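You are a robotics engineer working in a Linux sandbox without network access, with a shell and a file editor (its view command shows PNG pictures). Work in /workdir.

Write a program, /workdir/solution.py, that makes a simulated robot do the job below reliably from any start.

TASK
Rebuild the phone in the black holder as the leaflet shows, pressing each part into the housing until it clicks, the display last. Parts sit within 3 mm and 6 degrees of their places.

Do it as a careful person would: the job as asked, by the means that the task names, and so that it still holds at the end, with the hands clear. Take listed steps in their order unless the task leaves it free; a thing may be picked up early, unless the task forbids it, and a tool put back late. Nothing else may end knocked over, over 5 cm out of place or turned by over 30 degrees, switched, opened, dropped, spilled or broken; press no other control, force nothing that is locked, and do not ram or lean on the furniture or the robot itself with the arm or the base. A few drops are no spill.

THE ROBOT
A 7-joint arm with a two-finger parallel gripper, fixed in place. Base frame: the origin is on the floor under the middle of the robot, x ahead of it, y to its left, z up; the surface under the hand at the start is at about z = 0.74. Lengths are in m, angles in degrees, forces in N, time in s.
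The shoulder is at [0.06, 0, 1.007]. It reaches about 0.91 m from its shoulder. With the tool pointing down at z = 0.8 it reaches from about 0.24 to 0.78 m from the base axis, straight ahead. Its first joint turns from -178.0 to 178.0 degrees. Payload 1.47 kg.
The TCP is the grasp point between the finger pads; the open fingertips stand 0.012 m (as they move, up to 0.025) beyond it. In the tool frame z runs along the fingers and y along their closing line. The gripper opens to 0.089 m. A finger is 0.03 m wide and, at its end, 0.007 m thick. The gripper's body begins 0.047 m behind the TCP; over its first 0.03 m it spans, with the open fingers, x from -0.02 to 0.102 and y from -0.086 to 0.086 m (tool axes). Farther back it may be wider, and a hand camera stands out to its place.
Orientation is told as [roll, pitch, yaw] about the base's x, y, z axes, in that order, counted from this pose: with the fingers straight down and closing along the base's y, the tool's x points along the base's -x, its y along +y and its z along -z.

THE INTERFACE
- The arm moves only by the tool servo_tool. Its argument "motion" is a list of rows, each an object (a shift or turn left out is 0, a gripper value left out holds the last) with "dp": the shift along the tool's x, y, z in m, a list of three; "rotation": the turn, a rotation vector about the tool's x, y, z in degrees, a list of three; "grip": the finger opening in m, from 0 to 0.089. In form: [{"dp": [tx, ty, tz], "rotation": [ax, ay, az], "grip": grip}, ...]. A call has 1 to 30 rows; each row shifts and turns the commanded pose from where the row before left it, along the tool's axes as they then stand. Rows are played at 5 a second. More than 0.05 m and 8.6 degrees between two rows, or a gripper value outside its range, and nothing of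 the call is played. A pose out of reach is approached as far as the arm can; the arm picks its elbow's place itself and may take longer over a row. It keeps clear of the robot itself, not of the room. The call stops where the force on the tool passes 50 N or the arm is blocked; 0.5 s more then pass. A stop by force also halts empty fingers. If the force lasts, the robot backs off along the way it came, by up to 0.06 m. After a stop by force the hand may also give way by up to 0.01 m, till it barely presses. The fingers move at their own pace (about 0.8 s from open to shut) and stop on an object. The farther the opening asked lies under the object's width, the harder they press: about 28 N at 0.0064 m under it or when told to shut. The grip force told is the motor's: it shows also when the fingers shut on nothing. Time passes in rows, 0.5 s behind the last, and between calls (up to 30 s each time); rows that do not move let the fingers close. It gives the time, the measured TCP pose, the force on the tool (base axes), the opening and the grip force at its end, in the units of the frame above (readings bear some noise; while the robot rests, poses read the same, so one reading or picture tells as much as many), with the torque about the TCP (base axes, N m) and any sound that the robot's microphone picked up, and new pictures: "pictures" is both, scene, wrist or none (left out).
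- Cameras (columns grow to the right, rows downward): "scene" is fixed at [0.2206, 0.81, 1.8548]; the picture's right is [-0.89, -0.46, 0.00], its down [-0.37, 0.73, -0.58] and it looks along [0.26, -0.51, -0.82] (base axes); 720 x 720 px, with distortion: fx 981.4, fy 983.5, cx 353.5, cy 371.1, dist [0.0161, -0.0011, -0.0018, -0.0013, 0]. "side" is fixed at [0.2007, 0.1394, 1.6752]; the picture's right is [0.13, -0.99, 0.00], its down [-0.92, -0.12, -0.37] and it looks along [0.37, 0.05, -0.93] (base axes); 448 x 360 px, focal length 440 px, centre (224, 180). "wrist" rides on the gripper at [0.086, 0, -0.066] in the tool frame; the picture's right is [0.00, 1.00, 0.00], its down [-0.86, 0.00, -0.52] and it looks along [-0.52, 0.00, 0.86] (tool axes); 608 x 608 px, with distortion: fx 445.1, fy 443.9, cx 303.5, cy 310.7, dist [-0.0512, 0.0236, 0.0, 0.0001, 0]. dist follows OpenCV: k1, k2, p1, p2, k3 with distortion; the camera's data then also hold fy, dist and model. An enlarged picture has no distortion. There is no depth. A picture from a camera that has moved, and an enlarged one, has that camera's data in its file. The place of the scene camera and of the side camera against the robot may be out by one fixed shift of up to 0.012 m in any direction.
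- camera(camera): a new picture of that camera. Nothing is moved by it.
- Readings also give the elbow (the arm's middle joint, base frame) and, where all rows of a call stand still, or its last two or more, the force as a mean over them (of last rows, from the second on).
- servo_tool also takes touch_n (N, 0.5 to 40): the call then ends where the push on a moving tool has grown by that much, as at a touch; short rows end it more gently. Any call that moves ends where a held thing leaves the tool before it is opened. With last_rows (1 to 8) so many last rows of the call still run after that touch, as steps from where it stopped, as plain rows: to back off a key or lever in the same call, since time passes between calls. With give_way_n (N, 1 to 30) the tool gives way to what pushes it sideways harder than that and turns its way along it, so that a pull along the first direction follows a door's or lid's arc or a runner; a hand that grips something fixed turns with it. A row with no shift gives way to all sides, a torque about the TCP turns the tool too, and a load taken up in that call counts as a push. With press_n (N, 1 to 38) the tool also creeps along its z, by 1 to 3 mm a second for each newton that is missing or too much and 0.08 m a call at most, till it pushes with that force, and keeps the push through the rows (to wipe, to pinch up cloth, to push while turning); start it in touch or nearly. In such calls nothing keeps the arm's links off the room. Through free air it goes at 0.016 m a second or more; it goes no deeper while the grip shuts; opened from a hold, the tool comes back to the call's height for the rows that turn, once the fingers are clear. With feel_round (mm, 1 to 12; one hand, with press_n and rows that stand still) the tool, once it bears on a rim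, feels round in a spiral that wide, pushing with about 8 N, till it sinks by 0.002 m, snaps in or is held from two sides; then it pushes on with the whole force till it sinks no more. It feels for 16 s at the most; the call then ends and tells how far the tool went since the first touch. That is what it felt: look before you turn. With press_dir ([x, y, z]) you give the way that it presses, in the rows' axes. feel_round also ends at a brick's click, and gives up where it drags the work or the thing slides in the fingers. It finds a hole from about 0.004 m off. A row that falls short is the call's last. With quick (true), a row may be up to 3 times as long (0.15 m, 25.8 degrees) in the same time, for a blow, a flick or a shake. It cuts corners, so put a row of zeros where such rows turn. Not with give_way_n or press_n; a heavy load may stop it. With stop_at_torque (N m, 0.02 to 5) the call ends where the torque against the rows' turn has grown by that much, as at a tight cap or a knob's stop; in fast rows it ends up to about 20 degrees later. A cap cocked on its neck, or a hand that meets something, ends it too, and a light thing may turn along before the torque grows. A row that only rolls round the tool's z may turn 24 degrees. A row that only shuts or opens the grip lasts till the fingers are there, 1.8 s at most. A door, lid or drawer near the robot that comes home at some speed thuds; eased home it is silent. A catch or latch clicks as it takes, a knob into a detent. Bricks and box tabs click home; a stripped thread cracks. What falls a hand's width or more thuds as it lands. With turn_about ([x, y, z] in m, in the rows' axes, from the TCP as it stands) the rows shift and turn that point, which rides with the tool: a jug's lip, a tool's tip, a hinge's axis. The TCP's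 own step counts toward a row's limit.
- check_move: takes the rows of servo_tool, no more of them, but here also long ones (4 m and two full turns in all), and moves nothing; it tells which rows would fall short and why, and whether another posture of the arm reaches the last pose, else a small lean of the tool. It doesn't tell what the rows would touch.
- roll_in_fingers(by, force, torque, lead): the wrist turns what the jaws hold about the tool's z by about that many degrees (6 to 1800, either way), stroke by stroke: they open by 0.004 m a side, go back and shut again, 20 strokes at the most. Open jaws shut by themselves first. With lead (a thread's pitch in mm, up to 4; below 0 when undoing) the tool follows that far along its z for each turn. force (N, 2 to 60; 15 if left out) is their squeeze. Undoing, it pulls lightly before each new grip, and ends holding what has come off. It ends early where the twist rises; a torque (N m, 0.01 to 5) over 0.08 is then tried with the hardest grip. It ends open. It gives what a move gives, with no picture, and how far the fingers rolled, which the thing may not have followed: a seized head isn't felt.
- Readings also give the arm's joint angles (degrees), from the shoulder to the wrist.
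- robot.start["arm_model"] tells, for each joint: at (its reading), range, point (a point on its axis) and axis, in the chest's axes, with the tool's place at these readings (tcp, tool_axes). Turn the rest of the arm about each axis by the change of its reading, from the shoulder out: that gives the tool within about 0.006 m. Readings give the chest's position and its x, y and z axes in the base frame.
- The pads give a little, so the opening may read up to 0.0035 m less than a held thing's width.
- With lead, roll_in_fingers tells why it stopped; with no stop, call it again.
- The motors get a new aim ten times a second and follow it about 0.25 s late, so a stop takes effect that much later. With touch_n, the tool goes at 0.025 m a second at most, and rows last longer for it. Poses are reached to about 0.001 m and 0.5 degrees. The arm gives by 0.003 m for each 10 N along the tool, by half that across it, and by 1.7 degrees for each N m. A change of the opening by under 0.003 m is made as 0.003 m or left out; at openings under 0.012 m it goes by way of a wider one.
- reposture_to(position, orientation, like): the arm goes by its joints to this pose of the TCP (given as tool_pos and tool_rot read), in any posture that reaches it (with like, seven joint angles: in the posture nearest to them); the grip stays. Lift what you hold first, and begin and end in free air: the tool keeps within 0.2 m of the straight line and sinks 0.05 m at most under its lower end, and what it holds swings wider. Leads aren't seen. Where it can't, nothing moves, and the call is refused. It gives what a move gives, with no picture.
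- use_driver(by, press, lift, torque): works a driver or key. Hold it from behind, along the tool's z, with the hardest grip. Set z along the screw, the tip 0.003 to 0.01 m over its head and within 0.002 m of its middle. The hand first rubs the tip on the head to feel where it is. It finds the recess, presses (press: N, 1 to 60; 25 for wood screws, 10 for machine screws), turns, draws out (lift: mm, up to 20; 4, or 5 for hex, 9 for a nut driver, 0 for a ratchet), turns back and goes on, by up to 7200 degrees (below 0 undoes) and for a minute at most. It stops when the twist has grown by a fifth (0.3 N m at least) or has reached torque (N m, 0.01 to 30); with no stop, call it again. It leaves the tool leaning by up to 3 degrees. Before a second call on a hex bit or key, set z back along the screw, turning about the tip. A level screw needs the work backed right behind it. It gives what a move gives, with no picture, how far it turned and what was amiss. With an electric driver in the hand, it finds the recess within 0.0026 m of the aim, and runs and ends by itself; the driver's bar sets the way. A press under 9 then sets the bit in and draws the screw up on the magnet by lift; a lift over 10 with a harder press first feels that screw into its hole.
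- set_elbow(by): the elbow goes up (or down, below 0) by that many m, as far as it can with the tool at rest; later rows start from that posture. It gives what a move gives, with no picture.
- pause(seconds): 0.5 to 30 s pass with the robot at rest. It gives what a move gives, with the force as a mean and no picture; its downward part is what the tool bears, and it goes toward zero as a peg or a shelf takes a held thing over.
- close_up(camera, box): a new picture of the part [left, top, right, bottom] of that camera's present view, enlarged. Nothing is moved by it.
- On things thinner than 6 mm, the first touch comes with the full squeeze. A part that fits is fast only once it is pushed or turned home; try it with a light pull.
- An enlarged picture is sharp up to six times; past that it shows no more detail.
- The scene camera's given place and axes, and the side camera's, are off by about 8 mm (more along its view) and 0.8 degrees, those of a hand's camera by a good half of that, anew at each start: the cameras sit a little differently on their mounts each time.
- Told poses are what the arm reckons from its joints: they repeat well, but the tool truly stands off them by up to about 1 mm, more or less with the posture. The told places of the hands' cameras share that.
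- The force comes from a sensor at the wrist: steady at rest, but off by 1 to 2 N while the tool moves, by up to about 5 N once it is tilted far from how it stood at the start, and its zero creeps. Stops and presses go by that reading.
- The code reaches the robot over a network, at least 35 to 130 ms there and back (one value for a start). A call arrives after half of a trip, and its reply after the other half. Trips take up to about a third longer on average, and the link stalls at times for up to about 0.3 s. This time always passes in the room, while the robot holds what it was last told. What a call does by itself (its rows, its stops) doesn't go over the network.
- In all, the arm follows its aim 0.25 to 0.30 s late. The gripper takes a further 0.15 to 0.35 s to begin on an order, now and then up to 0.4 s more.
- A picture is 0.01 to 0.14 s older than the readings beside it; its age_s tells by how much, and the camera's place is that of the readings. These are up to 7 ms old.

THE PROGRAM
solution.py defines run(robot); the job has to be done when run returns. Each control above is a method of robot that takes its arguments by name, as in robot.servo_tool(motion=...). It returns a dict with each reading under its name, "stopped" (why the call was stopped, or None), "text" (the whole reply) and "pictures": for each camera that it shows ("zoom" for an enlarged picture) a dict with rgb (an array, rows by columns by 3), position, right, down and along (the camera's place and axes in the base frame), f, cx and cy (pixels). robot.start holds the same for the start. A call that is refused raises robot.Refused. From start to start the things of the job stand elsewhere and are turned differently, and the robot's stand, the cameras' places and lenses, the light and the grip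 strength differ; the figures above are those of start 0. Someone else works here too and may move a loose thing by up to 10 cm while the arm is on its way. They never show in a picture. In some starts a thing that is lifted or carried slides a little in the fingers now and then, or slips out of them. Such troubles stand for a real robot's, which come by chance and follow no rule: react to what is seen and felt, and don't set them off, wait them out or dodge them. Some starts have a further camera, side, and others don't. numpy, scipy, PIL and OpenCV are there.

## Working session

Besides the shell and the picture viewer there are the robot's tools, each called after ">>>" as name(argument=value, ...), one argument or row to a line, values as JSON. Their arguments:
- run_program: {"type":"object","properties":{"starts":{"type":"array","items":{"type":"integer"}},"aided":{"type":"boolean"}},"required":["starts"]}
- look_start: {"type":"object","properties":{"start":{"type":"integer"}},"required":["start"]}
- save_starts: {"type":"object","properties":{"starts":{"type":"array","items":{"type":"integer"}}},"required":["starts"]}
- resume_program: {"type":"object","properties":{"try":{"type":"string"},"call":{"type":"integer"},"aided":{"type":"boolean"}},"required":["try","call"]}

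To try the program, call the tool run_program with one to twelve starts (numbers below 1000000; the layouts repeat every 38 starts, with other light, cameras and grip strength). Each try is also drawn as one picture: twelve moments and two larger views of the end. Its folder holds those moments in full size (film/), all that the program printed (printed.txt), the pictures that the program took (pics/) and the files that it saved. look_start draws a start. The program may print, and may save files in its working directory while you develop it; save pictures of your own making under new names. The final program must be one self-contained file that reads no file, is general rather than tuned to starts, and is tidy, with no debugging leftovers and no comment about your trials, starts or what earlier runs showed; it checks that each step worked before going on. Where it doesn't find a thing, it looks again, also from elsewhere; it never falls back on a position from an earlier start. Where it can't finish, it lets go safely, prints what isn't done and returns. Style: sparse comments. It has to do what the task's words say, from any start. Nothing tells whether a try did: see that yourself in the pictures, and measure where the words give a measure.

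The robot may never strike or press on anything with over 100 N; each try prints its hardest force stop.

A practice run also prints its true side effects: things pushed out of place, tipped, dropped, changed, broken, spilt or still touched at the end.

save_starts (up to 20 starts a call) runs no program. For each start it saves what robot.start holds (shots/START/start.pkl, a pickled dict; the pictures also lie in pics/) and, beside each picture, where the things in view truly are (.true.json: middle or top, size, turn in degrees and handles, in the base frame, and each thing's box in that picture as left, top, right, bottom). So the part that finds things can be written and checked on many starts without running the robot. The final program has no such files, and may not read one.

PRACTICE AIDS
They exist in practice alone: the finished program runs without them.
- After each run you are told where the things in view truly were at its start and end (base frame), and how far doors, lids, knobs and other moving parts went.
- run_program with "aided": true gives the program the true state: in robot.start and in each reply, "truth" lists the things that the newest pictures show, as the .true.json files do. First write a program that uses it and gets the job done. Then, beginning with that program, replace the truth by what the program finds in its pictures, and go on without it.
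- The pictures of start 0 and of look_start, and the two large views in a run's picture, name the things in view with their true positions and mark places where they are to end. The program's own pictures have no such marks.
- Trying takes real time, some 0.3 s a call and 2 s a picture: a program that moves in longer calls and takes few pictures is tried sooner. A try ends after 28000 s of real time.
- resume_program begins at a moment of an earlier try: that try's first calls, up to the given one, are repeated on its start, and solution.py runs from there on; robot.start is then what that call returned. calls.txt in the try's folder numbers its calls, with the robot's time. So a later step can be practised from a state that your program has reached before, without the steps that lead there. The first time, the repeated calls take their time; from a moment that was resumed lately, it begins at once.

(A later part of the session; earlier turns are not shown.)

```bash
cd /workdir && cat src/c_view.py src/d_hand.py
```

```text
# ---------------------------------------------------------------- pictures

class View:
    """A picture with its camera; mount corrects the told place of the camera and gain its colour cast."""

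    def __init__(self, picture, mount=np.eye(4), gain=1.0):
        self.rgb = np.ascontiguousarray(np.minimum(picture["rgb"] * gain, 255), np.float32)
        self.told = shift(*np.multiply(picture["position"], 1000.0))
        axes = np.array([picture["right"], picture["down"], picture["along"]], float).T
        self.told[:3, :3] = Rotation.from_matrix(axes).as_matrix()
        self.pose = self.told @ mount
        self.f = np.array([picture["f"], picture.get("fy", picture["f"])], float)
        self.centre = np.array([picture["cx"], picture["cy"]]) - 0.5
        self.dist = picture.get("dist")
        self.clear = np.ones(self.rgb.shape[:2], np.uint8)
        self.blurred = {}

    def project(self, points):
        c = apply(inv(self.pose), points)
        xy = np.clip(c[..., :2] / np.maximum(c[..., 2:], 1.0), -2, 2)
        if self.dist is not None:
            k1, k2, p1, p2, k3 = self.dist
            x, y = xy[..., 0], xy[..., 1]
            r2 = x * x + y * y
            g = 1 + r2 * (k1 + r2 * (k2 + r2 * k3))
            xy = np.stack([x * g + 2 * p1 * x * y + p2 * (r2 + 2 * x * x), y * g + p1 * (r2 + 2 * y * y) + 2 * p2 * x * y], -1)
        return xy * self.f + self.centre

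    def scale_at(self, points):
        """Pixels to the mm."""
        return self.f[0] / np.maximum(apply(inv(self.pose), points)[..., 2], 1.0)

    def at_height(self, pose, z):
        """The pose moved along the line of sight."""
        ray = pose[:3, 3] - self.pose[:3, 3]
        return shift(*ray / ray[2] * (z - pose[2, 3])) @ pose

    def covered(self, corners):
        hull = cv2.convexHull(self.project(corners).round().astype(np.int32))
        return cv2.fillConvexPoly(np.zeros_like(self.clear), hull, 1)

    def hide(self, corners):
        self.clear &= 1 - self.covered(corners)

    def sample(self, uv, blur):
        """Colours at a 2-D array of picture points, and whether they can be seen."""
        blur = max(round(blur * 2) / 2, 0.5)
        if blur not in self.blurred:
            self.blurred[blur] = cv2.GaussianBlur(self.rgb, (0, 0), blur)
        uv = uv.astype(np.float32)
        return (cv2.remap(self.blurred[blur], uv, None, cv2.INTER_LINEAR, borderMode=cv2.BORDER_REPLICATE),
                cv2.remap(self.clear, uv, None, cv2.INTER_NEAREST) > 0)


Edges = namedtuple("Edges", "view index points found across seen")


def find_edges(view, part, pose, reach):
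    """Looks for each of the part's edges within reach of where this pose puts it."""
    e = part.edges
    eye = apply(inv(pose), view.pose[:3, 3])
    points = np.c_[e[:, :2], np.where(((eye[:2] - e[:, :2]) * e[:, 2:4]).sum(1) > 0, e[:, 4], e[:, 5])]
    normals = np.c_[e[:, 2:4], np.zeros(len(e))]
    uv = view.project(apply(pose, points))
    along = view.project(apply(pose, points + 0.1 * np.cross([0, 0, 1], normals))) - uv
    along /= np.maximum(norm(along), 1e-9)[:, None]
    across = along[:, ::-1] * [-1, 1]
    scale = view.scale_at(apply(pose, points))
    half = max(reach * np.median(scale), 3.0)
    offsets = np.linspace(-half, half, 21)
    step = offsets[1] - offsets[0]
    line = uv[:, None] + offsets[:, None] * across[:, None]
    colours, clear = zip(*[view.sample(line + k * max(step, 1.5) * along[:, None], min(max(0.7 * step, 1.0), 3.0)) for k in (-1, 0, 1)])
    slope = np.gradient(np.mean(colours, 0), axis=1) / min(step, 1.4)
    strength = np.where(e[:, 9:] < 0, norm(slope), (slope * e[:, None, 6:9]).sum(-1))
    rows = np.arange(len(e))
    best = np.argmax((strength * clear[1] * (1 - 0.5 * (offsets / half) ** 2))[:, 1:-1], 1) + 1
    before, peak, after = (strength[rows, best + k] for k in (-1, 0, 1))
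    exact = offsets[best] + step * np.clip(0.5 * (after - before) / np.maximum(2 * peak - before - after, 1e-6), -1, 1)
    seen = clear[1][:, 6:15].all(1)
    good = seen & (peak > np.minimum(2.5, 0.8 + 0.04 * colours[1].mean((1, 2))))
    found = uv + exact[:, None] * across
    return Edges(view, rows[good], points[good], found[good], (across / scale[:, None])[good], seen)


def misfit(edges, pose):
    return ((edges.view.project(apply(pose, edges.points)) - edges.found) * edges.across).sum(1)


Fit = namedtuple("Fit", "pose agreement visible edges")

# How far a pose may stray from the guess, in the part's axes: three shifts and three turns.
LEVEL = (9, 9, 0.001, 0.001, 0.001, 20)
RAISED = (9, 9, 9, 0.001, 0.001, 20)
TIPPED = (9, 9, 1, 12, 12, 8)
FREE = (9, 9, 9, 20, 20, 20)


def fit_pose(views, part, guess, freedom=LEVEL, reach=1.2):
    """Fits the part's edges to the pictures; agreement is the share of the edges in sight that match."""
    freedom = np.array(freedom, float)
    if part.period == 0:
        freedom[5] = 0.001
    x = np.zeros(6)
    grain = max(0.06, 0.7 / max(v.scale_at(guess[:3, 3]) for v in views))
    for reach in np.geomspace(reach, 0.35, 3 if reach < 2 else 5):
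        edges = [find_edges(v, part, guess @ from_vector(x), reach) for v in views]

        def errors(at):
            return np.concatenate([misfit(e, guess @ from_vector(at)) for e in edges])

        r = errors(x)
        jac = np.stack([(errors(x + d) - r) / 0.01 for d in np.eye(6) * 0.01], 1)
        move = np.zeros(6)
        for spread in np.geomspace(max(reach / 2, grain), max(reach / 6, grain), 6):
            weight = 1 / (1 + ((r + jac @ move) / spread) ** 2) ** 2 / (3 * spread) ** 2
            move = -np.linalg.solve(jac.T * weight @ jac + np.diag(freedom ** -2), jac.T @ (weight * r) + x / freedom ** 2)
        x += move
    seen = sum(e.seen.sum() for e in edges)
    agreement = (abs(errors(x)) < 2 * grain).sum() / max(seen, 1)
    return Fit(guess @ from_vector(x), agreement, seen / len(part.edges) / len(views), edges)


def support(fit):
    return fit.agreement * fit.visible


def grid_on(plane, width, height, scale):
    """Points of a plane as the pixels of a picture from above."""
    xs = (np.arange(2 * int(width * scale / 2) + 1) - int(width * scale / 2)) / scale
    ys = (np.arange(2 * int(height * scale / 2) + 1) - int(height * scale / 2)) / scale
    x, y = np.meshgrid(xs, -ys)
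    return apply(plane, np.stack([x, y, 0 * x], -1))


def from_above(view, plane, width, height, scale):
    points = grid_on(plane, width, height, scale)
    return (*view.sample(view.project(points), 0.4 * view.scale_at(plane[:3, 3]) / scale), points)


def ramp(value, zero, one):
    return np.clip((value - zero) / (one - zero), 0, 1)


def likeness(rgb, scale=1.0):
    """For each colour, how well each pixel shows it. Glare makes black grey and bright colours pale."""
    hue, sat, val = cv2.split(cv2.cvtColor(rgb, cv2.COLOR_RGB2HSV))
    plain = ramp(sat + 0.15 * ramp(abs(hue - 40), 25, 15), 0.40, 0.28)
    around = cv2.morphologyEx(val, cv2.MORPH_CLOSE, np.ones((2 * int(4.5 * scale) + 1,) * 2, np.uint8))
    like = {"black": np.maximum(ramp(val, 140, 70), ramp(val / (around + 1), 0.8, 0.6)) * ramp((sat - 0.2) * val, 14, 5),
            "silver": plain * ramp(val, 60, 85), "grey": plain * ramp(val, 35, 55) * ramp(val, 220, 170)}
    glare = ramp(val, 180, 255)
    for name, (centre, spread, least) in HUES.items():
        like[name] = (ramp(abs(wrap(hue - centre)) - 9 * glare ** 2, spread + 6, spread)
                      * ramp(sat * (1 + 0.6 * glare), least - 0.14, least) * ramp(val, 25, 45))
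    slope = np.hypot(*map(norm, np.gradient(cv2.GaussianBlur(rgb, (0, 0), 0.3 * scale), 1 / scale, axis=(0, 1))))
    like["smooth"] = np.float32(ramp(slope / (val + 25), 0.16, 0.08))
    like["edgeless"] = cv2.erode(like["smooth"], np.ones((2, 2), np.uint8))
    return like


def probes(part, scale):
    """Points on the part for each look that it should have there."""
    points = grid_on(np.eye(4), part.w, part.h, 2 * scale)[..., :2].reshape(-1, 2)
    inside = -outside_by(points, 0, 0, part.w, part.h, part.r)
    areas = {part.colour: inside * scale > 0.7, "smooth": (inside > 1.6) & part.overturned}
    for mark in part.marks:
        distance = outside_by(points, *mark[1:6]) * scale
        areas = {colour: area & (distance > 0.7) for colour, area in areas.items()}
        if min(mark.w, mark.h) * scale > 4.5:
            areas[mark.colour] = areas.get(mark.colour, False) | (distance < -0.7)
    chance = np.random.default_rng(0)
    return {colour: chance.permutation(points[area])[:60 if colour == part.colour else 30]
            for colour, area in areas.items() if area.sum() > 12}


Sighting = namedtuple("Sighting", "quality pose")


def search(view, part, guess, radius, yaws, scale, count=1, apart=0.6):
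    """The poses near the guess that best show the part's colours; apart is how much its outline counts."""
    size = 2 * (radius + part.radius) + 12 / scale
    rgb, clear, points = from_above(view, guess @ shift(z=part.thick), size, size, scale)
    like = {colour: np.where(clear, image, np.float32(0.25)) for colour, image in likeness(rgb, scale).items()}
    areas = probes(part, min(scale, view.scale_at(guess[:3, 3])))
    rim = outline(0, 0, part.w, part.h, part.r, (part.w + part.h) / 16)[0]
    places = apply(inv(guess), points)[..., :2].reshape(-1, 2)
    window = np.ones((int(2 * part.radius * scale),) * 2, np.uint8)
    hopeful = np.min([cv2.dilate(like[colour], window) for colour in areas], 0).ravel() > 0.5
    index = np.union1d(np.flatnonzero(hopeful & (abs(places).max(1) <= radius)), [len(places) // 2])

    def share(colour, offsets, yaw):
        steps = (offsets @ turn(z=yaw)[:2, :2].T * scale).round().astype(int) @ [1, -len(clear)]
        return sum(like[colour].take(index + step) for step in steps) / len(steps)

    scores = np.array([(1 - apart * share("edgeless", rim, yaw))
                       * np.prod([share(*area, yaw) + 0.01 for area in areas.items()], 0) ** (1 / len(areas)) for yaw in yaws])
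    best, hits = scores.max(0), []
    for _ in range(count):
        near = norm(places[index] - places[index[best.argmax()]]) < min(part.w, part.h) / 2
        rows, columns = np.nonzero(scores[:, near] >= best.max() - 0.01)
        yaw = yaws[scores[:, best.argmax()].argmax()]
        yaw += np.median(np.clip(wrap(np.take(yaws, rows) - yaw, part.period or 360), -10, 10))
        hits.append(Sighting(best.max(), guess @ lying(*places[index[near]][columns].mean(0), 0, yaw)))
        best[near] = 0
    return hits


def candidates(view, part, guess, radius, count):
    step = 5 if part.big else 10
    yaws = np.arange(0, max(part.period, 1), step) - part.period // (2 * step) * step
    scale = np.clip(36 / part.radius, 0.6, 2)
    return [hit for hit in search(view, part, guess, radius, yaws, scale, count) if hit.quality > 0.25]


def fit_leaning(view, part, guess, rise):
    """Fits a part that may lean, and lie higher or lower than guessed by about rise, from many first poses."""
    chance, best = np.random.default_rng(0), Fit(guess, 0, 0, None)
    spread = np.array([1, 1, 0, min(18, 600 / part.h), min(18, 600 / part.w), 2])
    freedom = (*FREE[:2], rise, *FREE[3:])
    for k in range(40 if part.big else 10):
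        start = (best.pose if k % 2 else guess) @ from_vector(chance.normal(0, spread / (1 + k % 2)))
        start = view.at_height(start, start[2, 3] + chance.normal(0, rise / (1 + k % 2)))
        fit = fit_pose([view], part, fit_pose([view], part, start, freedom, 3 if part.big else 2).pose, freedom)
        best = max(best, fit, key=support)
        if best.agreement > 0.9 or k > 9 and not 0.3 < best.agreement < 0.75:
            break
    return best


def examine(view, part, guess, freedom, may_lean=True):
    """Fits the part from a rough pose; the quality tells how well both edges and colours match."""

    def merit(fit):
        change = inv(guess) @ fit.pose
        return support(fit) * (1 - min(0.03 * tilt_of(change) * part.big + 0.02 * norm(change[:2, 3]), 0.15))

    scale = min(64 / part.radius, 4)
    pose = search(view, part, guess, 4, np.arange(-6, 7, 2) if part.period else [0], scale)[0].pose
    wide = [fit_pose([view], part, pose, first, 4) for first in (RAISED, freedom) if part.big]
    fit = max(wide + [fit_pose([view], part, start, freedom) for start in [pose, guess] + [f.pose for f in wide]], key=merit)
    if may_lean and fit.agreement < 0.75 and (freedom != LEVEL or part.thin):
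        other = fit_leaning(view, part, pose, freedom[2])
        if merit(other) > merit(fit) and (part.big or other.agreement > 0.85):
            fit = other
    colours = search(view, part, fit.pose, 0, [0], scale, apart=0)[0].quality
    return Sighting(fit.agreement * min(2 * fit.visible, 1) * colours ** 0.3, fit.pose)


# ---------------------------------------------------------------- the arm

DOWN = turn(y=180)
SHOULDER = np.array([60.0, 0.0, 1007.0])
FINGER = 14.5  # half a fingertip's width
BODY = lattice([-20, 108], range(-60, 61, 10), [-47])  # the lower edges of the gripper's body


def tip_length(opening):
    """How far the fingertips stand beyond the TCP at this opening."""
    return np.interp(opening, [0, 10, 20, 32, 45, 60, 75, 89], [23.6, 24.4, 24.5, 24.1, 22.8, 20.5, 16.6, 11.6])


def fingertips(pose, opening, wider=0.0):
    """Points on the ends and lower edges of the fingers, from this opening to a wider one."""
    ys = np.arange(opening / 2 + 1, (opening + wider) / 2 + 8.5, 1.2)
    ends = lattice(np.linspace(-FINGER, FINGER, 21), [*ys, *-ys], [0])
    edges = lattice([-FINGER, FINGER], [*ys, *-ys], range(-16, 0, 2))
    return apply(pose @ shift(z=tip_length(opening)), np.r_[ends, edges])


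def lowest(pose, opening):
    half = opening / 2 + 8
    return apply(pose, lattice([-FINGER, FINGER], [-half, half], [tip_length(opening)]))[:, 2].min()


def azimuth(point):
    return heading(point[:2] - SHOULDER[:2])


def lean_of(pose):
    """The turn that takes straight down to the tool's axis."""
    axis = np.cross([0, 0, -1], pose[:3, 2])
    return axis / max(norm(axis), 1e-9) * tilt_of(pose)


def twist_of(pose):
    """The wrist's turn: 0 with the hand camera on the far side, near 180 at the last joint's ends."""
    return wrap(yaw_of(turn(*-lean_of(pose)) @ pose) - azimuth(pose[:3, 3]))


def to_polar(pose):
    point = pose[:3, 3]
    return np.r_[azimuth(point), norm(point[:2] - SHOULDER[:2]), point[2], twist_of(pose), lean_of(pose)]


def from_polar(bearing, radius, z, twist, *lean):
    point = apply(lying(*SHOULDER[:2], z, bearing), [radius, 0, 0])
    return shift(*point) @ turn(*lean) @ turn(z=bearing + twist) @ turn(x=180)


def strain(pose):
    """A cost that rises toward the ends of the arm's reach and of the wrist's turn, and toward a straight wrist."""
    axis = pose[:3, 2]
    wrist = pose[:3, 3] - 247 * axis - SHOULDER
    across = wrist - wrist @ axis * axis
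    wrist -= 76 * across / max(norm(across), 1)
    stretch, twist = norm(wrist), abs(twist_of(pose))
    dip = 0.22 + np.arccos(min((stretch ** 2 + 351 ** 2 - 298 ** 2) / (702 * stretch), 1)) - np.arcsin(wrist[2] / stretch)
    bend = -axis @ np.r_[np.sin(dip) * wrist[:2] / norm(wrist[:2]), np.cos(dip)]
    return (5 * max(stretch - 632, 0) + 150 * max(0.25 - bend, 0)
            + 5 * max(twist + tilt_of(pose) - 163, 0) + 0.05 * max(twist - 100, 0) + 0.002 * twist)


class Hand:
    def __init__(self, robot):
        self.robot = robot
        self.clicks = 0
        self.note(robot.start)
        self.aim = self.pose.copy()
        self.chance = np.random.default_rng(0)

    def note(self, reply):
        self.pose = shift(*np.multiply(reply["tool_pos"], 1000.0))
        self.pose[:3, :3] = Rotation.from_euler("xyz", reply["tool_rot"], degrees=True).as_matrix() @ DOWN[:3, :3]
        self.opening = reply["grip_width"] * 1000.0
        self.squeeze = reply["finger_force"]
        self.tip = lowest(self.pose, self.opening)
        self.force = np.array(reply.get("mean force", reply["ft_force"]), float)
        self.joints = reply["joint angles"]
        self.stopped = reply["stopped"]
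        self.clicks += str(reply.get("heard")).count("snap")
        log_reply(self, reply)  #DEV

    def play(self, poses, grip=None, **options):
        """Runs through the poses, one a row. Returns whether it got to the end."""
        for first in range(0, len(poses), 30):
            rows, last = [], self.aim
            for pose in poses[first:first + 30]:
                v = to_vector(inv(last) @ pose)
                rows.append({"dp": (v[:3] / 1000).tolist(), "rotation": v[3:].tolist()})
                last = pose
            if grip is not None and first == 0:
                rows[0]["grip"] = float(np.clip(grip, 0, 88.8)) / 1000
            self.note(self.robot.servo_tool(motion=rows, **options))
            if self.stopped:
                way = last[:3, 3] - self.aim[:3, 3]
                way /= max(norm(way), 1e-9)
                last = shift(*way * (way @ (self.pose[:3, 3] - self.aim[:3, 3]))) @ self.aim
            off, angle = gap(last, self.pose)
            arrived = off < 2 + 0.8 * norm(self.force) and angle < 1.5 + 0.1 * norm(self.force)
            self.aim = last if arrived and "press_n" not in options else self.pose.copy()
            if self.stopped or off > 6 + 0.8 * norm(self.force) or angle > 5:
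                return False
        return True

    def line(self, goal, step=40.0, start=None):
        """Rows toward the goal, round the base and never across the last joint's end."""
        a, b = to_polar(self.aim if start is None else start), to_polar(goal)
        d = b - a
        length = norm([np.radians(d[0]) * max(a[1], b[1]), d[1], d[2]])
        count = int(max(length / step, (abs(d[0] + d[3]) + norm(d[4:])) / 8)) + 1
        return [from_polar(*v) for v in np.linspace(a, b, count + 1)[1:]]

    def move(self, goal, step=40.0, **options):
        return self.play(self.line(goal, step), **options)

    def settle(self, goal, across=1.0, up=1.0, grip=None):
        """Comes to rest at goal. The arm stops a little off by chance, so it steps back and tries again."""
        way, force = self.line(goal, 20), self.force
        for _ in range(10):
            if not self.play(way + [goal] * 2, grip) or self.force[2] > force[2] + 4:
                return False
            miss = self.pose[:3, 3] - goal[:3, 3]
            self.aim = self.aim @ from_vector(to_vector(inv(self.aim) @ self.pose) * np.repeat([0.5, 0.25], 3))
            if norm(miss[:2]) < across and abs(miss[2]) < up and gap(goal, self.pose)[1] < 0.6:
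                break
            way, grip = [shift(z=2) @ goal @ from_vector(self.chance.uniform(-1, 1, 6) * [1.5, 1.2, 1, 0.7, 0.7, 0.7]), goal], None
        return True

    def grip(self, opening):
        self.play([self.aim] * 3, grip=opening)

    def feel_down(self, distance, force=2):
        """Sinks slowly. Returns whether it touched something."""
        self.move(shift(z=-distance) @ self.aim, 1, touch_n=force)
        return bool(self.stopped)

    def push(self, limit, done):
        """Pushes down ever harder until done() or the limit, easing the sideways force, and lets up again."""
        start = self.aim
        for _ in range(15):
            if done() or norm(self.force) > limit or not self.play([shift(*0.15 * self.force[:2], -3) @ self.aim] * 3):
                break
        log("push", to_vector(inv(start) @ self.pose), self.force, done())  #DEV
        self.play([start, shift(z=4) @ start])

    def rise(self, distance, step=20):
        self.move(shift(z=distance) @ self.aim, step)

    def raise_elbow(self):
        if abs(self.joints[2]) > 25:
            self.note(self.robot.set_elbow(by=0.2))
            self.aim = self.pose.copy()

    def untangle(self):
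        if abs(self.joints[2]) > 75 or abs(self.joints[4]) > 110:
            self.rise(max(SHOULDER[2] - 60 - self.aim[2, 3], 0), 40)
            self.face(azimuth(self.pose[:3, 3]))

    def face(self, bearing):
        """Takes up a plain posture, elbow up, high over the table."""
        goal = from_polar(bearing, 400, SHOULDER[2] + 50, 0, 0, 0, 0)
        angles = Rotation.from_matrix((goal @ DOWN)[:3, :3]).as_euler("xyz", degrees=True)
        self.note(self.robot.reposture_to(position=(goal[:3, 3] / 1000).tolist(), orientation=angles.tolist(),
                                          like=[float(bearing), 10, 0, 100, 0, 70, 0]))
        self.aim = goal
```

```bash
cd /workdir && cat src/e_bench.py
```

```text
# ---------------------------------------------------------------- the bench

# Something that stands on the table: the pose of its top and its size.
Block = namedtuple("Block", "pose w h")
PLATE_HEIGHT, POST_HEIGHT, TRAY_HEIGHT, PEDESTAL_HEIGHT, TRAVEL_HEIGHT = 14, 20.6, 4, 12, 42
PLATE_TINT = (0.9, 1.0, 1.1)
HOLDER_SHAPE = [(0, 0, PLATE_HEIGHT, HOLDER.w, HOLDER.h), *[(0, y, POST_HEIGHT, 22, 6) for y in (-67, 67)],
                *[(x, y, POST_HEIGHT, 6, 19) for x in (-33, 33) for y in (-30.5, 30.5)]]
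HOUSING_SHAPE = [(0, 0, 3.1, 60, 128), *[(x, 0, 5.2, 1.7, 128) for x in (-29.15, 29.15)],
                 *[(0, y, 5.2, 60, 1.7) for y in (-63.15, 63.15)]]


def level(pose):
    return lying(*pose[:3, 3], yaw_of(pose))


def block_of(part, pose):
    return Block(lying(*pose[:2, 3], part.corners(pose)[:, 2].max(), yaw_of(pose)), part.w, part.h)


def block_round(points, z):
    (x, y), (w, h), yaw = cv2.minAreaRect(np.float32(points[:, :2]))
    return Block(lying(x, y, z, yaw), w, h)


def corners_of(block):
    return apply(block.pose, lattice([-block.w / 2, block.w / 2], [-block.h / 2, block.h / 2], [0]))


def beyond(block, points):
    return outside_by(apply(inv(block.pose), points), 0, 0, block.w, block.h, 0)


def blobs(mask, thinnest, least):
    """The connected areas of a mask, the largest first."""
    mask = cv2.morphologyEx(np.uint8(mask), cv2.MORPH_OPEN, np.ones((thinnest, thinnest), np.uint8))
    labels = cv2.connectedComponents(mask)[1]
    sizes = np.bincount(labels.ravel())
    return [labels == k for k in np.argsort(-sizes) if k and sizes[k] > least]


def blue_areas(view, plane, size, scale):
    rgb, clear, points = from_above(view, plane, size, size, scale)
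    blue = (likeness(rgb)["blue"] > 0.7) & clear & (rgb[..., 2] > 85) & (norm(points[..., :2] - SHOULDER[:2]) < 920)
    return [points[area] for area in blobs(blue, int(10 * scale), 4000 * scale ** 2)]


class Bench:
    """What the robot has seen of the table, and the safe ways over it."""

    def __init__(self, robot, hand):
        self.robot, self.hand = robot, hand
        self.lens = View(robot.start["pictures"]["wrist"])
        self.camera = inv(hand.pose) @ self.lens.told
        self.mount, self.gain = np.eye(4), np.ones(3)
        self.table, self.doubt = 740.0, 4.0
        self.holder = self.phone = self.overview = self.hint = None
        self.unknown = np.zeros((600, 600))
        self.trays, self.pedestals, self.unnamed, self.tried, self.fitted, self.places = [], [], [], [], [], {}

    # ------------------------------------------------------------ getting about

    def blocks(self, without=None):
        blocks = self.trays + self.pedestals + self.unnamed
        blocks += [block_of(part, pose) for part, pose in self.places.items() if part is not without]
        blocks += [block_of(part, self.seat(part)) for part in self.fitted]
        for pose, shape in ((self.holder, HOLDER_SHAPE), (self.phone, HOUSING_SHAPE)):
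            blocks += [Block(pose @ shift(x, y, z), w, h) for x, y, z, w, h in shape if pose is not None]
        return blocks

    def ground(self, points, without=None):
        return np.max([np.where(beyond(block, points) < 0.5, block.pose[2, 3], self.table) for block in self.blocks(without)], 0)

    def floor(self, part, pose):
        """The height of what is known to be under the middle of a part."""
        return self.ground(apply(pose, lattice([-2, 2], [-2, 2], [0])), part).max()

    def could_lie(self, part, pose):
        """Whether a part that seems to be at this pose is neither sunk in nor afloat."""
        floor, doubt = self.floor(part, pose), 4 + norm(pose[:3, 3] - self.lens.pose[:3, 3]) / 100
        return part.big or floor - doubt < pose[2, 3] < max(floor, self.table + PEDESTAL_HEIGHT) + doubt + 4

    def relief(self, pose, without, reach=80):
        """A quick way to tell how far points near this pose would sink into the ground."""
        corner, steps = pose[:3, 3] - reach, range(2 * reach + 1)
        heights = self.ground(corner + lattice(steps, steps, [0]), without).reshape(len(steps), -1)
        return lambda points: (heights[tuple(np.clip(np.rint(points - corner).astype(int), 0, 2 * reach).T[:2])] - points[:, 2]).max()

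    def seat(self, part):
        phone = self.holder @ shift(z=PLATE_HEIGHT) if self.phone is None else self.phone
        return phone @ shift(*SEATS.get(part, ()))

    def clear_patch(self, radius):
        options = []
        for spot in apply(self.holder, lattice(range(-160, 161, 20), range(-260, -79, 20), [0])):
            rgb, clear, points = from_above(self.overview, shift(*spot), 2 * radius, 2 * radius, 0.3)
            near = norm(points - spot) < radius
            cost = rgb[near].std(0).mean() + 30 * (1 - clear[near].mean()) + 20 * (self.ground(points[near]).max() - self.table)
            cost += 0.1 * norm(spot - self.holder[:3, 3]) + 0.1 * max(420 - norm(spot[:2] - SHOULDER[:2]), 0)
            options.append((cost, tuple(spot)))
        return min(options)[1]

    def chart(self):
        """Maps how far each point lies beyond the holder and the trays, where tall things may stand."""
        known = np.zeros((600, 600), np.uint8)
        for block in self.trays + [block_of(HOLDER, self.holder)]:
            cv2.fillConvexPoly(known, cv2.convexHull(np.int32(np.r_[corners_of(block), [SHOULDER]][:, :2] / 4 + 300)), 1)
        known = cv2.morphologyEx(known, cv2.MORPH_CLOSE, cv2.getStructuringElement(cv2.MORPH_ELLIPSE, (45, 45)))
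        self.unknown = 4 * cv2.distanceTransform(1 - known, cv2.DIST_L2, 5)

    def remoteness(self, points):
        columns, rows = np.int32(points[..., :2] / 4 + 300).T
        return self.unknown[rows, columns]

    def overhang(self, pose, opening):
        """How much higher the gripper's body would have to be to clear a leaning leaflet wherever it stood."""
        half = 48 + opening / 2
        body = apply(pose, [*lattice([-25, 25], [-half, half], [-47]), (108, -50, -47), (108, 50, -47), (-50, 0, -250)])
        return max((self.table + np.minimum(2 * self.remoteness(body), 290) - body[:, 2]).max(), 0.0)

    def drawn_back(self, pose, opening):
        for _ in range(30):
            if self.overhang(pose, opening):
                way = apply(self.holder, [0, -120, 0])[:2] - pose[:2, 3]
                pose = shift(*way * 12 / max(norm(way), 12)) @ pose
        return pose

    def go(self, goal, grip=None, load=None):
        """Travels over the parts to the goal, slowly and low with a load (its corners); beyond the known area it feels its way."""
        hand = self.hand
        opening = max(hand.opening, grip or 0)
        if load is None:
            hand.untangle()
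            step, height, load = 40, self.table + TRAVEL_HEIGHT, [(0, 0, tip_length(20))]
        else:
            step, height = 25, max(block.pose[2, 3] for block in self.blocks()) + 7

        def raised(pose):
            low = min(lowest(pose, hand.opening), apply(pose, load)[:, 2].min())
            return shift(z=max(height + min(self.overhang(pose, opening), 30) - low, 0)) @ pose

        ends = [raised(hand.aim), raised(goal)]
        inner = [self.drawn_back(pose, opening) for pose in ends]
        stops = [hand.aim, ends[0], inner[0]] + [raised(self.drawn_back(pose, opening)) for pose in hand.line(inner[1], step - 1, inner[0])]
        legs = [hand.line(b, step, a) for a, b in zip(stops, stops[1:])]
        done = gap(hand.aim, ends[0])[0] < 0.1 or hand.play(legs[0])
        done = done and hand.play(sum(legs[1:], []), grip)
        hand.raise_elbow()
        if done and inner[1] is not ends[1]:
            done = hand.play(hand.line(ends[1], 5) + hand.line(goal, 5, ends[1]), touch_n=6)
        if not (done and hand.settle(goal, 1.5, 1.5)):
            raise Trouble("the hand did not get where it was going")

    # ------------------------------------------------------------ looking

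    def look(self, points):
        """A picture from the hand, enlarged to these points, with the fingers masked."""
        hand = self.hand
        self.lens.pose = hand.pose @ self.camera @ self.mount
        size = len(self.lens.rgb)
        uv = np.clip(self.lens.project(points), 0, size)
        side = int(np.clip(np.ptp(uv, axis=0).max(), size / 6 + 1, size))
        left, top = np.clip((uv.min(0) + uv.max(0) - side) / 2, 0, size - side).astype(int).tolist()
        reply = self.robot.close_up(camera="wrist", box=[left, top, left + side, top + side])
        view = View(reply["pictures"]["zoom"], self.mount, self.gain)
        tip, half = tip_length(hand.opening), hand.opening / 2
        doubt = self.doubt
        for sign in (-1, 1):
            view.hide(apply(hand.pose, lattice([-16 - doubt, 16 + doubt], [sign * (half - doubt), sign * (half + 10 + doubt)], [tip - 40, tip + doubt])))
            view.hide(apply(hand.pose, lattice([-14, 20 + doubt], [sign * half, sign * (half + 20 + doubt)], [tip - 80, tip - 20])))
            view.hide(apply(hand.pose, lattice([-14, 22 + doubt], [sign * half, sign * (half + 45)], [tip - 80, tip - 45])))
        log_view(view, reply)  #DEV
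        return view

    def aim_camera(self, point, distance, twist, lean):
        """Goes where the hand camera has the point at this distance, a little above the picture's middle."""
        bearing = azimuth(point)
        pose = from_polar(bearing, 0, 0, twist, *apply(turn(z=bearing), [0, -lean, 0]))
        pose = shift(*point - apply(pose @ self.camera, [0, -0.1 * distance, distance])) @ pose
        while strain(pose) > 10 and to_polar(pose)[1] > 400:
            pose = from_polar(*to_polar(pose) - 10 * np.eye(7)[1])
        self.go(self.drawn_back(pose, 89), grip=89)

    def overlook(self, point, height=450):
        """Looks straight down on the point."""
        radius = np.clip(norm(point[:2] - SHOULDER[:2]), 430, 800)
        self.aim_camera(apply(lying(*SHOULDER[:2], self.table, azimuth(point)), [radius, 0, 0]), height, 0, 28)

    def look_round(self, point, radius):
        return self.look(lattice([-radius, 0, radius], [-radius, 0, radius], [0]) @ turn(z=azimuth(point))[:3, :3].T + [*point[:2], self.table])

    def sight(self, part, guess, radius, freedom=None, least=0.35):
        """The pose of the part if a new picture shows it within radius of the guess, else None."""
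        freedom = freedom or (FREE if part.big else RAISED)
        view = self.look(part.corners(guess, radius + 3))
        log_case("sight", (part.name, part.w, part.thick, len(part.marks)), guess, radius, freedom)  #DEV
        may_lean = freedom in (FREE, TIPPED) or self.ground(part.corners(guess, 4), part).max() > self.table
        found = [examine(view, part, guess, freedom, may_lean)]
        if found[0].quality < 0.7 and radius > 4:
            others = [hit.pose for hit in candidates(view, part, level(guess), radius, 2)]
            found += [examine(view, part, pose, freedom, may_lean) for pose in others + [found[0].pose @ turn(z=180)] * part.big]
        log("sight", part, [(round(float(f.quality), 2), to_vector(inv(guess) @ f.pose)) for f in found])  #DEV
        found = [f for f in found if f.quality > least and abs(f.pose[2, 3] - guess[2, 3]) < 30]
        return max(found, key=lambda f: f.quality).pose if found else None

    def scan(self, point, radius, parts, within=None):
        """Searches round the point for the parts that are missing, and checks each find in an enlarged picture."""
        view = self.look_round(point, radius)
        if within:
            view.clear &= view.covered(corners_of(within))
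            for part, pose in self.places.items():
                view.hide(part.corners(pose, 3))
        for part, pose in self.finds(view, point, radius, parts, 0.5):
            self.places[part] = pose
            view.hide(part.corners(pose, 3))
        return view

    def finds(self, view, point, radius, parts, least):
        plane = lying(*point[:2], self.table + PEDESTAL_HEIGHT - 2, yaw_of(self.holder))
        log_case("scan", [p.name for p in parts], plane, radius)  #DEV
        hits = [(*hit, part) for part in parts if part not in self.places
                for hit in candidates(view, FROM_AFAR.get(part, part), plane, radius, 2 if part.big else 6)]
        for score, guess, part in sorted(hits, key=lambda hit: -hit[0]):
            look = FROM_AFAR.get(part, part)
            if part not in self.places and score > least:
                floor = self.floor(part, guess)
                if floor > guess[2, 3] or floor == self.table and not part.big:
                    guess = view.at_height(guess, floor)
                pose = self.sight(look, guess, 5, least=0.72 if look.overturned else 0.6)
                if pose is not None and self.could_lie(part, pose) and not (part.overturned and self.is_known(view, part, pose)):
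                    yield part, pose

    def is_known(self, view, face, pose):
        """Whether a plain face that seems to be at this pose is only a known patch of its colour."""
        things = {HOLDER: self.holder, **self.places, **{part: self.seat(part) for part in self.fitted}}.items()
        patches = [Block(at @ shift(m.x, m.y, m.z), m.w, m.h) for part, at in things for m in part.marks if m.colour == face.colour]
        patches += [block_of(part, at) for part, at in things if part.colour == face.colour]
        patches += [Block(self.holder @ shift(x, y, z), w + 4, h + 4) for x, y, z, w, h in HOLDER_SHAPE]
        top = pose @ shift(z=face.thick)
        return any(beyond(patch, view.at_height(top, patch.pose[2, 3])[:3, 3]) < 0 for patch in patches if patch.h < 2 * face.radius + 15)

    def is_on_table(self, face, pose, spot):
        """Tells a stray part from its picture on the leaflet by a look from another side, and returns over the spot."""
        if self.remoteness(pose[:3, 3]) < 25:
            return True
        self.aim_camera(pose[:3, 3], 400, 0, 48)
        seen = self.sight(FROM_AFAR.get(face, face), pose, 4, least=0.55)
        self.overlook(spot)
        return seen is not None

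    def is_upright(self, part, pose):
        """Whether a part whose outline was found at this pose shows its marks after all."""
        look = FROM_AFAR.get(part, part)
        return any(self.sight(look, pose @ turn(z=yaw), 4, FREE, 0.6) is not None for yaw in (0, 180))

    def lose(self, part):
        self.hint = self.places.pop(part)[:3, 3]

    def locate(self, part):
        """Returns the part, or its wrong face if it has turned over. A missing one is sought all over the bench."""
        faces = WRONG_FACES[part]
        for face in [part, *faces]:
            if face in self.places:
                return face
        first = [tray.pose[:3, 3] for tray in self.trays] if self.hint is None else [self.hint]
        around = apply(self.holder, lattice([-400, -200, 0, 200, 400], [-200, 0, 200], [0]))
        for spot in first + sorted(around, key=lambda spot: norm(spot - [*first, self.holder[:3, 3]][0])):
            self.overlook(spot)
            radius = 280 if part.big else 150
            view = self.look_round(spot, radius)
            finds = [self.finds(view, spot, radius, [face], 0.7 if face.overturned else 0.25) for face in [part, *faces]]
            for face, pose in itertools.chain(*finds):
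                # A plain face is easily mistaken, so each find is tried only twice.
                fresh = face is part or sum(norm(pose[:2, 3] - point) < 4 for point in self.tried) < 2
                if fresh and self.is_on_table(face, pose, spot):
                    if face in faces[:1] and self.is_upright(part, pose):
                        face = part
                    self.places[face] = pose
                    self.tried.append(pose[:2, 3])
                    self.unnamed = [block for block in self.unnamed if beyond(block, pose[:3, 3]) > face.radius]
                    log("found", face, face.thick, to_vector(pose))  #DEV
                    return face
        self.tried = []
        raise Lost(f"the {part} is nowhere to be seen")

    # ------------------------------------------------------------ the first survey

    def find_holder(self):
        areas = blue_areas(View(self.robot.start["pictures"]["scene"]), shift(300, 0, self.table), 1800, 0.4)
        spots = [np.concatenate(areas).mean(0)] if areas else []
        spots += [apply(lying(*SHOULDER[:2], 0, bearing), [560, 0, 0]) for bearing in (0, 35, -35, -70, 70, -105, 105)]
        for spot in spots:
            self.hand.face(azimuth(spot))
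            self.overlook(spot + apply(turn(z=azimuth(spot)), [40, 0, 0]), 480)
            self.overview = self.look_round(spot, 500)
            for hit in candidates(self.overview, HOLDER, lying(*spot[:2], self.table, 0), 280, 2):
                self.holder = self.sight(HOLDER, hit.pose, 10)
                if self.holder is not None:
                    return
        raise Trouble("the holder is nowhere to be seen")

    def calibrate(self):
        """Finds how the camera sits on the hand and its colour cast, from views of the holder and one touch of its plate."""
        hand, shots, casts, touches = self.hand, [], [], []

        def errors(x):
            mount, holder = from_vector(x[:6]), lying(*x[6:])
            off = [to_vector(inv(holder) @ told @ mount @ seen) / np.repeat([0.4, 0.2], 3) for told, seen in shots]
            height = [((shots[k][0] @ mount @ shots[k][1])[2, 3] + PLATE_HEIGHT - z) / 0.05 for k, z in touches]
            return np.r_[np.ravel(off), height, x[:6] / np.repeat([6, 0.7], 3)]

        def shoot():
            view = self.look(HOLDER.corners(self.holder, 15))
            guesses = [hit.pose for hit in search(view, HOLDER, level(self.holder), 25, [-3, 0, 3], 0.6)] + [self.holder]
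            best = max((examine(view, HOLDER, guess, FREE) for guess in guesses), key=lambda f: f.quality)
            if best.quality > 0.6:
                shots.append((view.told, inv(view.pose) @ best.pose))
                rgb, clear, _ = from_above(view, best.pose @ shift(z=PLATE_HEIGHT), 90, 130, 0.5)
                casts.append((np.median(rgb[clear], 0) + 1) / self.gain / PLATE_TINT)
            log("shot", best.quality, to_vector(best.pose))  #DEV
            return best.quality > 0.6

        def solve():
            x = least_squares(errors, np.r_[to_vector(self.mount), self.holder[:3, 3], yaw_of(self.holder)], loss="soft_l1").x
            self.mount, self.holder = from_vector(x[:6]), lying(*x[6:])
            self.gain = np.mean(casts) / np.mean(casts, 0)
            log("gain", self.gain)  #DEV
            log("mount", x, errors(x)[:-6])  #DEV

        for twist, lean, distance in ((0, 25, 260), (-95, 0, 230), (95, 0, 230), (60, 0, 260), (-60, 0, 260), (0, 10, 300)):
            if len(shots) < 3:
                self.aim_camera(self.holder[:3, 3], distance, twist, lean)
                if shoot():
                    solve()
        self.table = self.holder[2, 3]
        self.scan(self.holder[:3, 3], 110, [BATTERY])
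        spots = [self.holder @ lying(0, y, PLATE_HEIGHT + tip_length(0), 90) @ turn(x=180) for y in (0, -20, -40, 20)]
        for pose in sorted(spots, key=lambda p: self.ground(fingertips(p, 0, 10)).max()):
            self.go(shift(z=22) @ pose, grip=0)
            hand.move(shift(z=6) @ pose, 3, touch_n=3)
            touched = hand.stopped or hand.feel_down(14)
            tip = hand.tip
            hand.rise(8)
            hand.grip(89)
            if touched and abs(tip - lowest(pose, 0)) < 4 and shoot():
                touches.append((len(shots) - 1, tip))
                break
        if len(shots) < 4 or not touches:
            raise Trouble("the hand camera could not be calibrated")
        solve()
        self.table, self.doubt = self.holder[2, 3], 0.4

    def survey_tray(self, point):
        self.overlook(point)
        view = self.scan(point, 310, [HOUSING, BOARD, BATTERY, DISPLAY])
        plane = shift(*point[:2], self.table + TRAY_HEIGHT)
        areas = blue_areas(view, plane, 560, 0.6)
        if not areas:
            return
        tray = block_round(min(areas, key=lambda area: norm(area.mean(0) - point)), plane[2, 3])
        self.trays.append(tray)
        view = self.scan(tray.pose[:3, 3], 165, [part for part in SEATS if not part.big], tray)
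        rgb, clear, points = from_above(view, tray.pose @ shift(z=10), tray.w - 16, tray.h - 16, 1)
        other = clear & (likeness(rgb)["blue"] < 0.2)
        self.unnamed += [block_round(points[area], self.table + PEDESTAL_HEIGHT + 3) for area in blobs(other, 3, 30)]
        log("tray", to_vector(tray.pose), tray[1:], [(to_vector(b.pose), b[1:]) for b in self.unnamed])  #DEV

    def survey(self):
        self.find_holder()
        self.calibrate()
        self.overview.pose = self.overview.told @ self.mount
        for area in blue_areas(self.overview, self.holder @ shift(z=TRAY_HEIGHT), 900, 0.5)[:2]:
            self.survey_tray(area.mean(0))
        if HOUSING in self.places:
            # The battery's pedestal stands beside the housing; when bare it is blue on blue.
            self.pedestals.append(Block(level(self.places[HOUSING]) @ shift(-84.5, 8), 31, 80))
        self.chart()
        log("places", {part: to_vector(pose) for part, pose in self.places.items()})  #DEV
```

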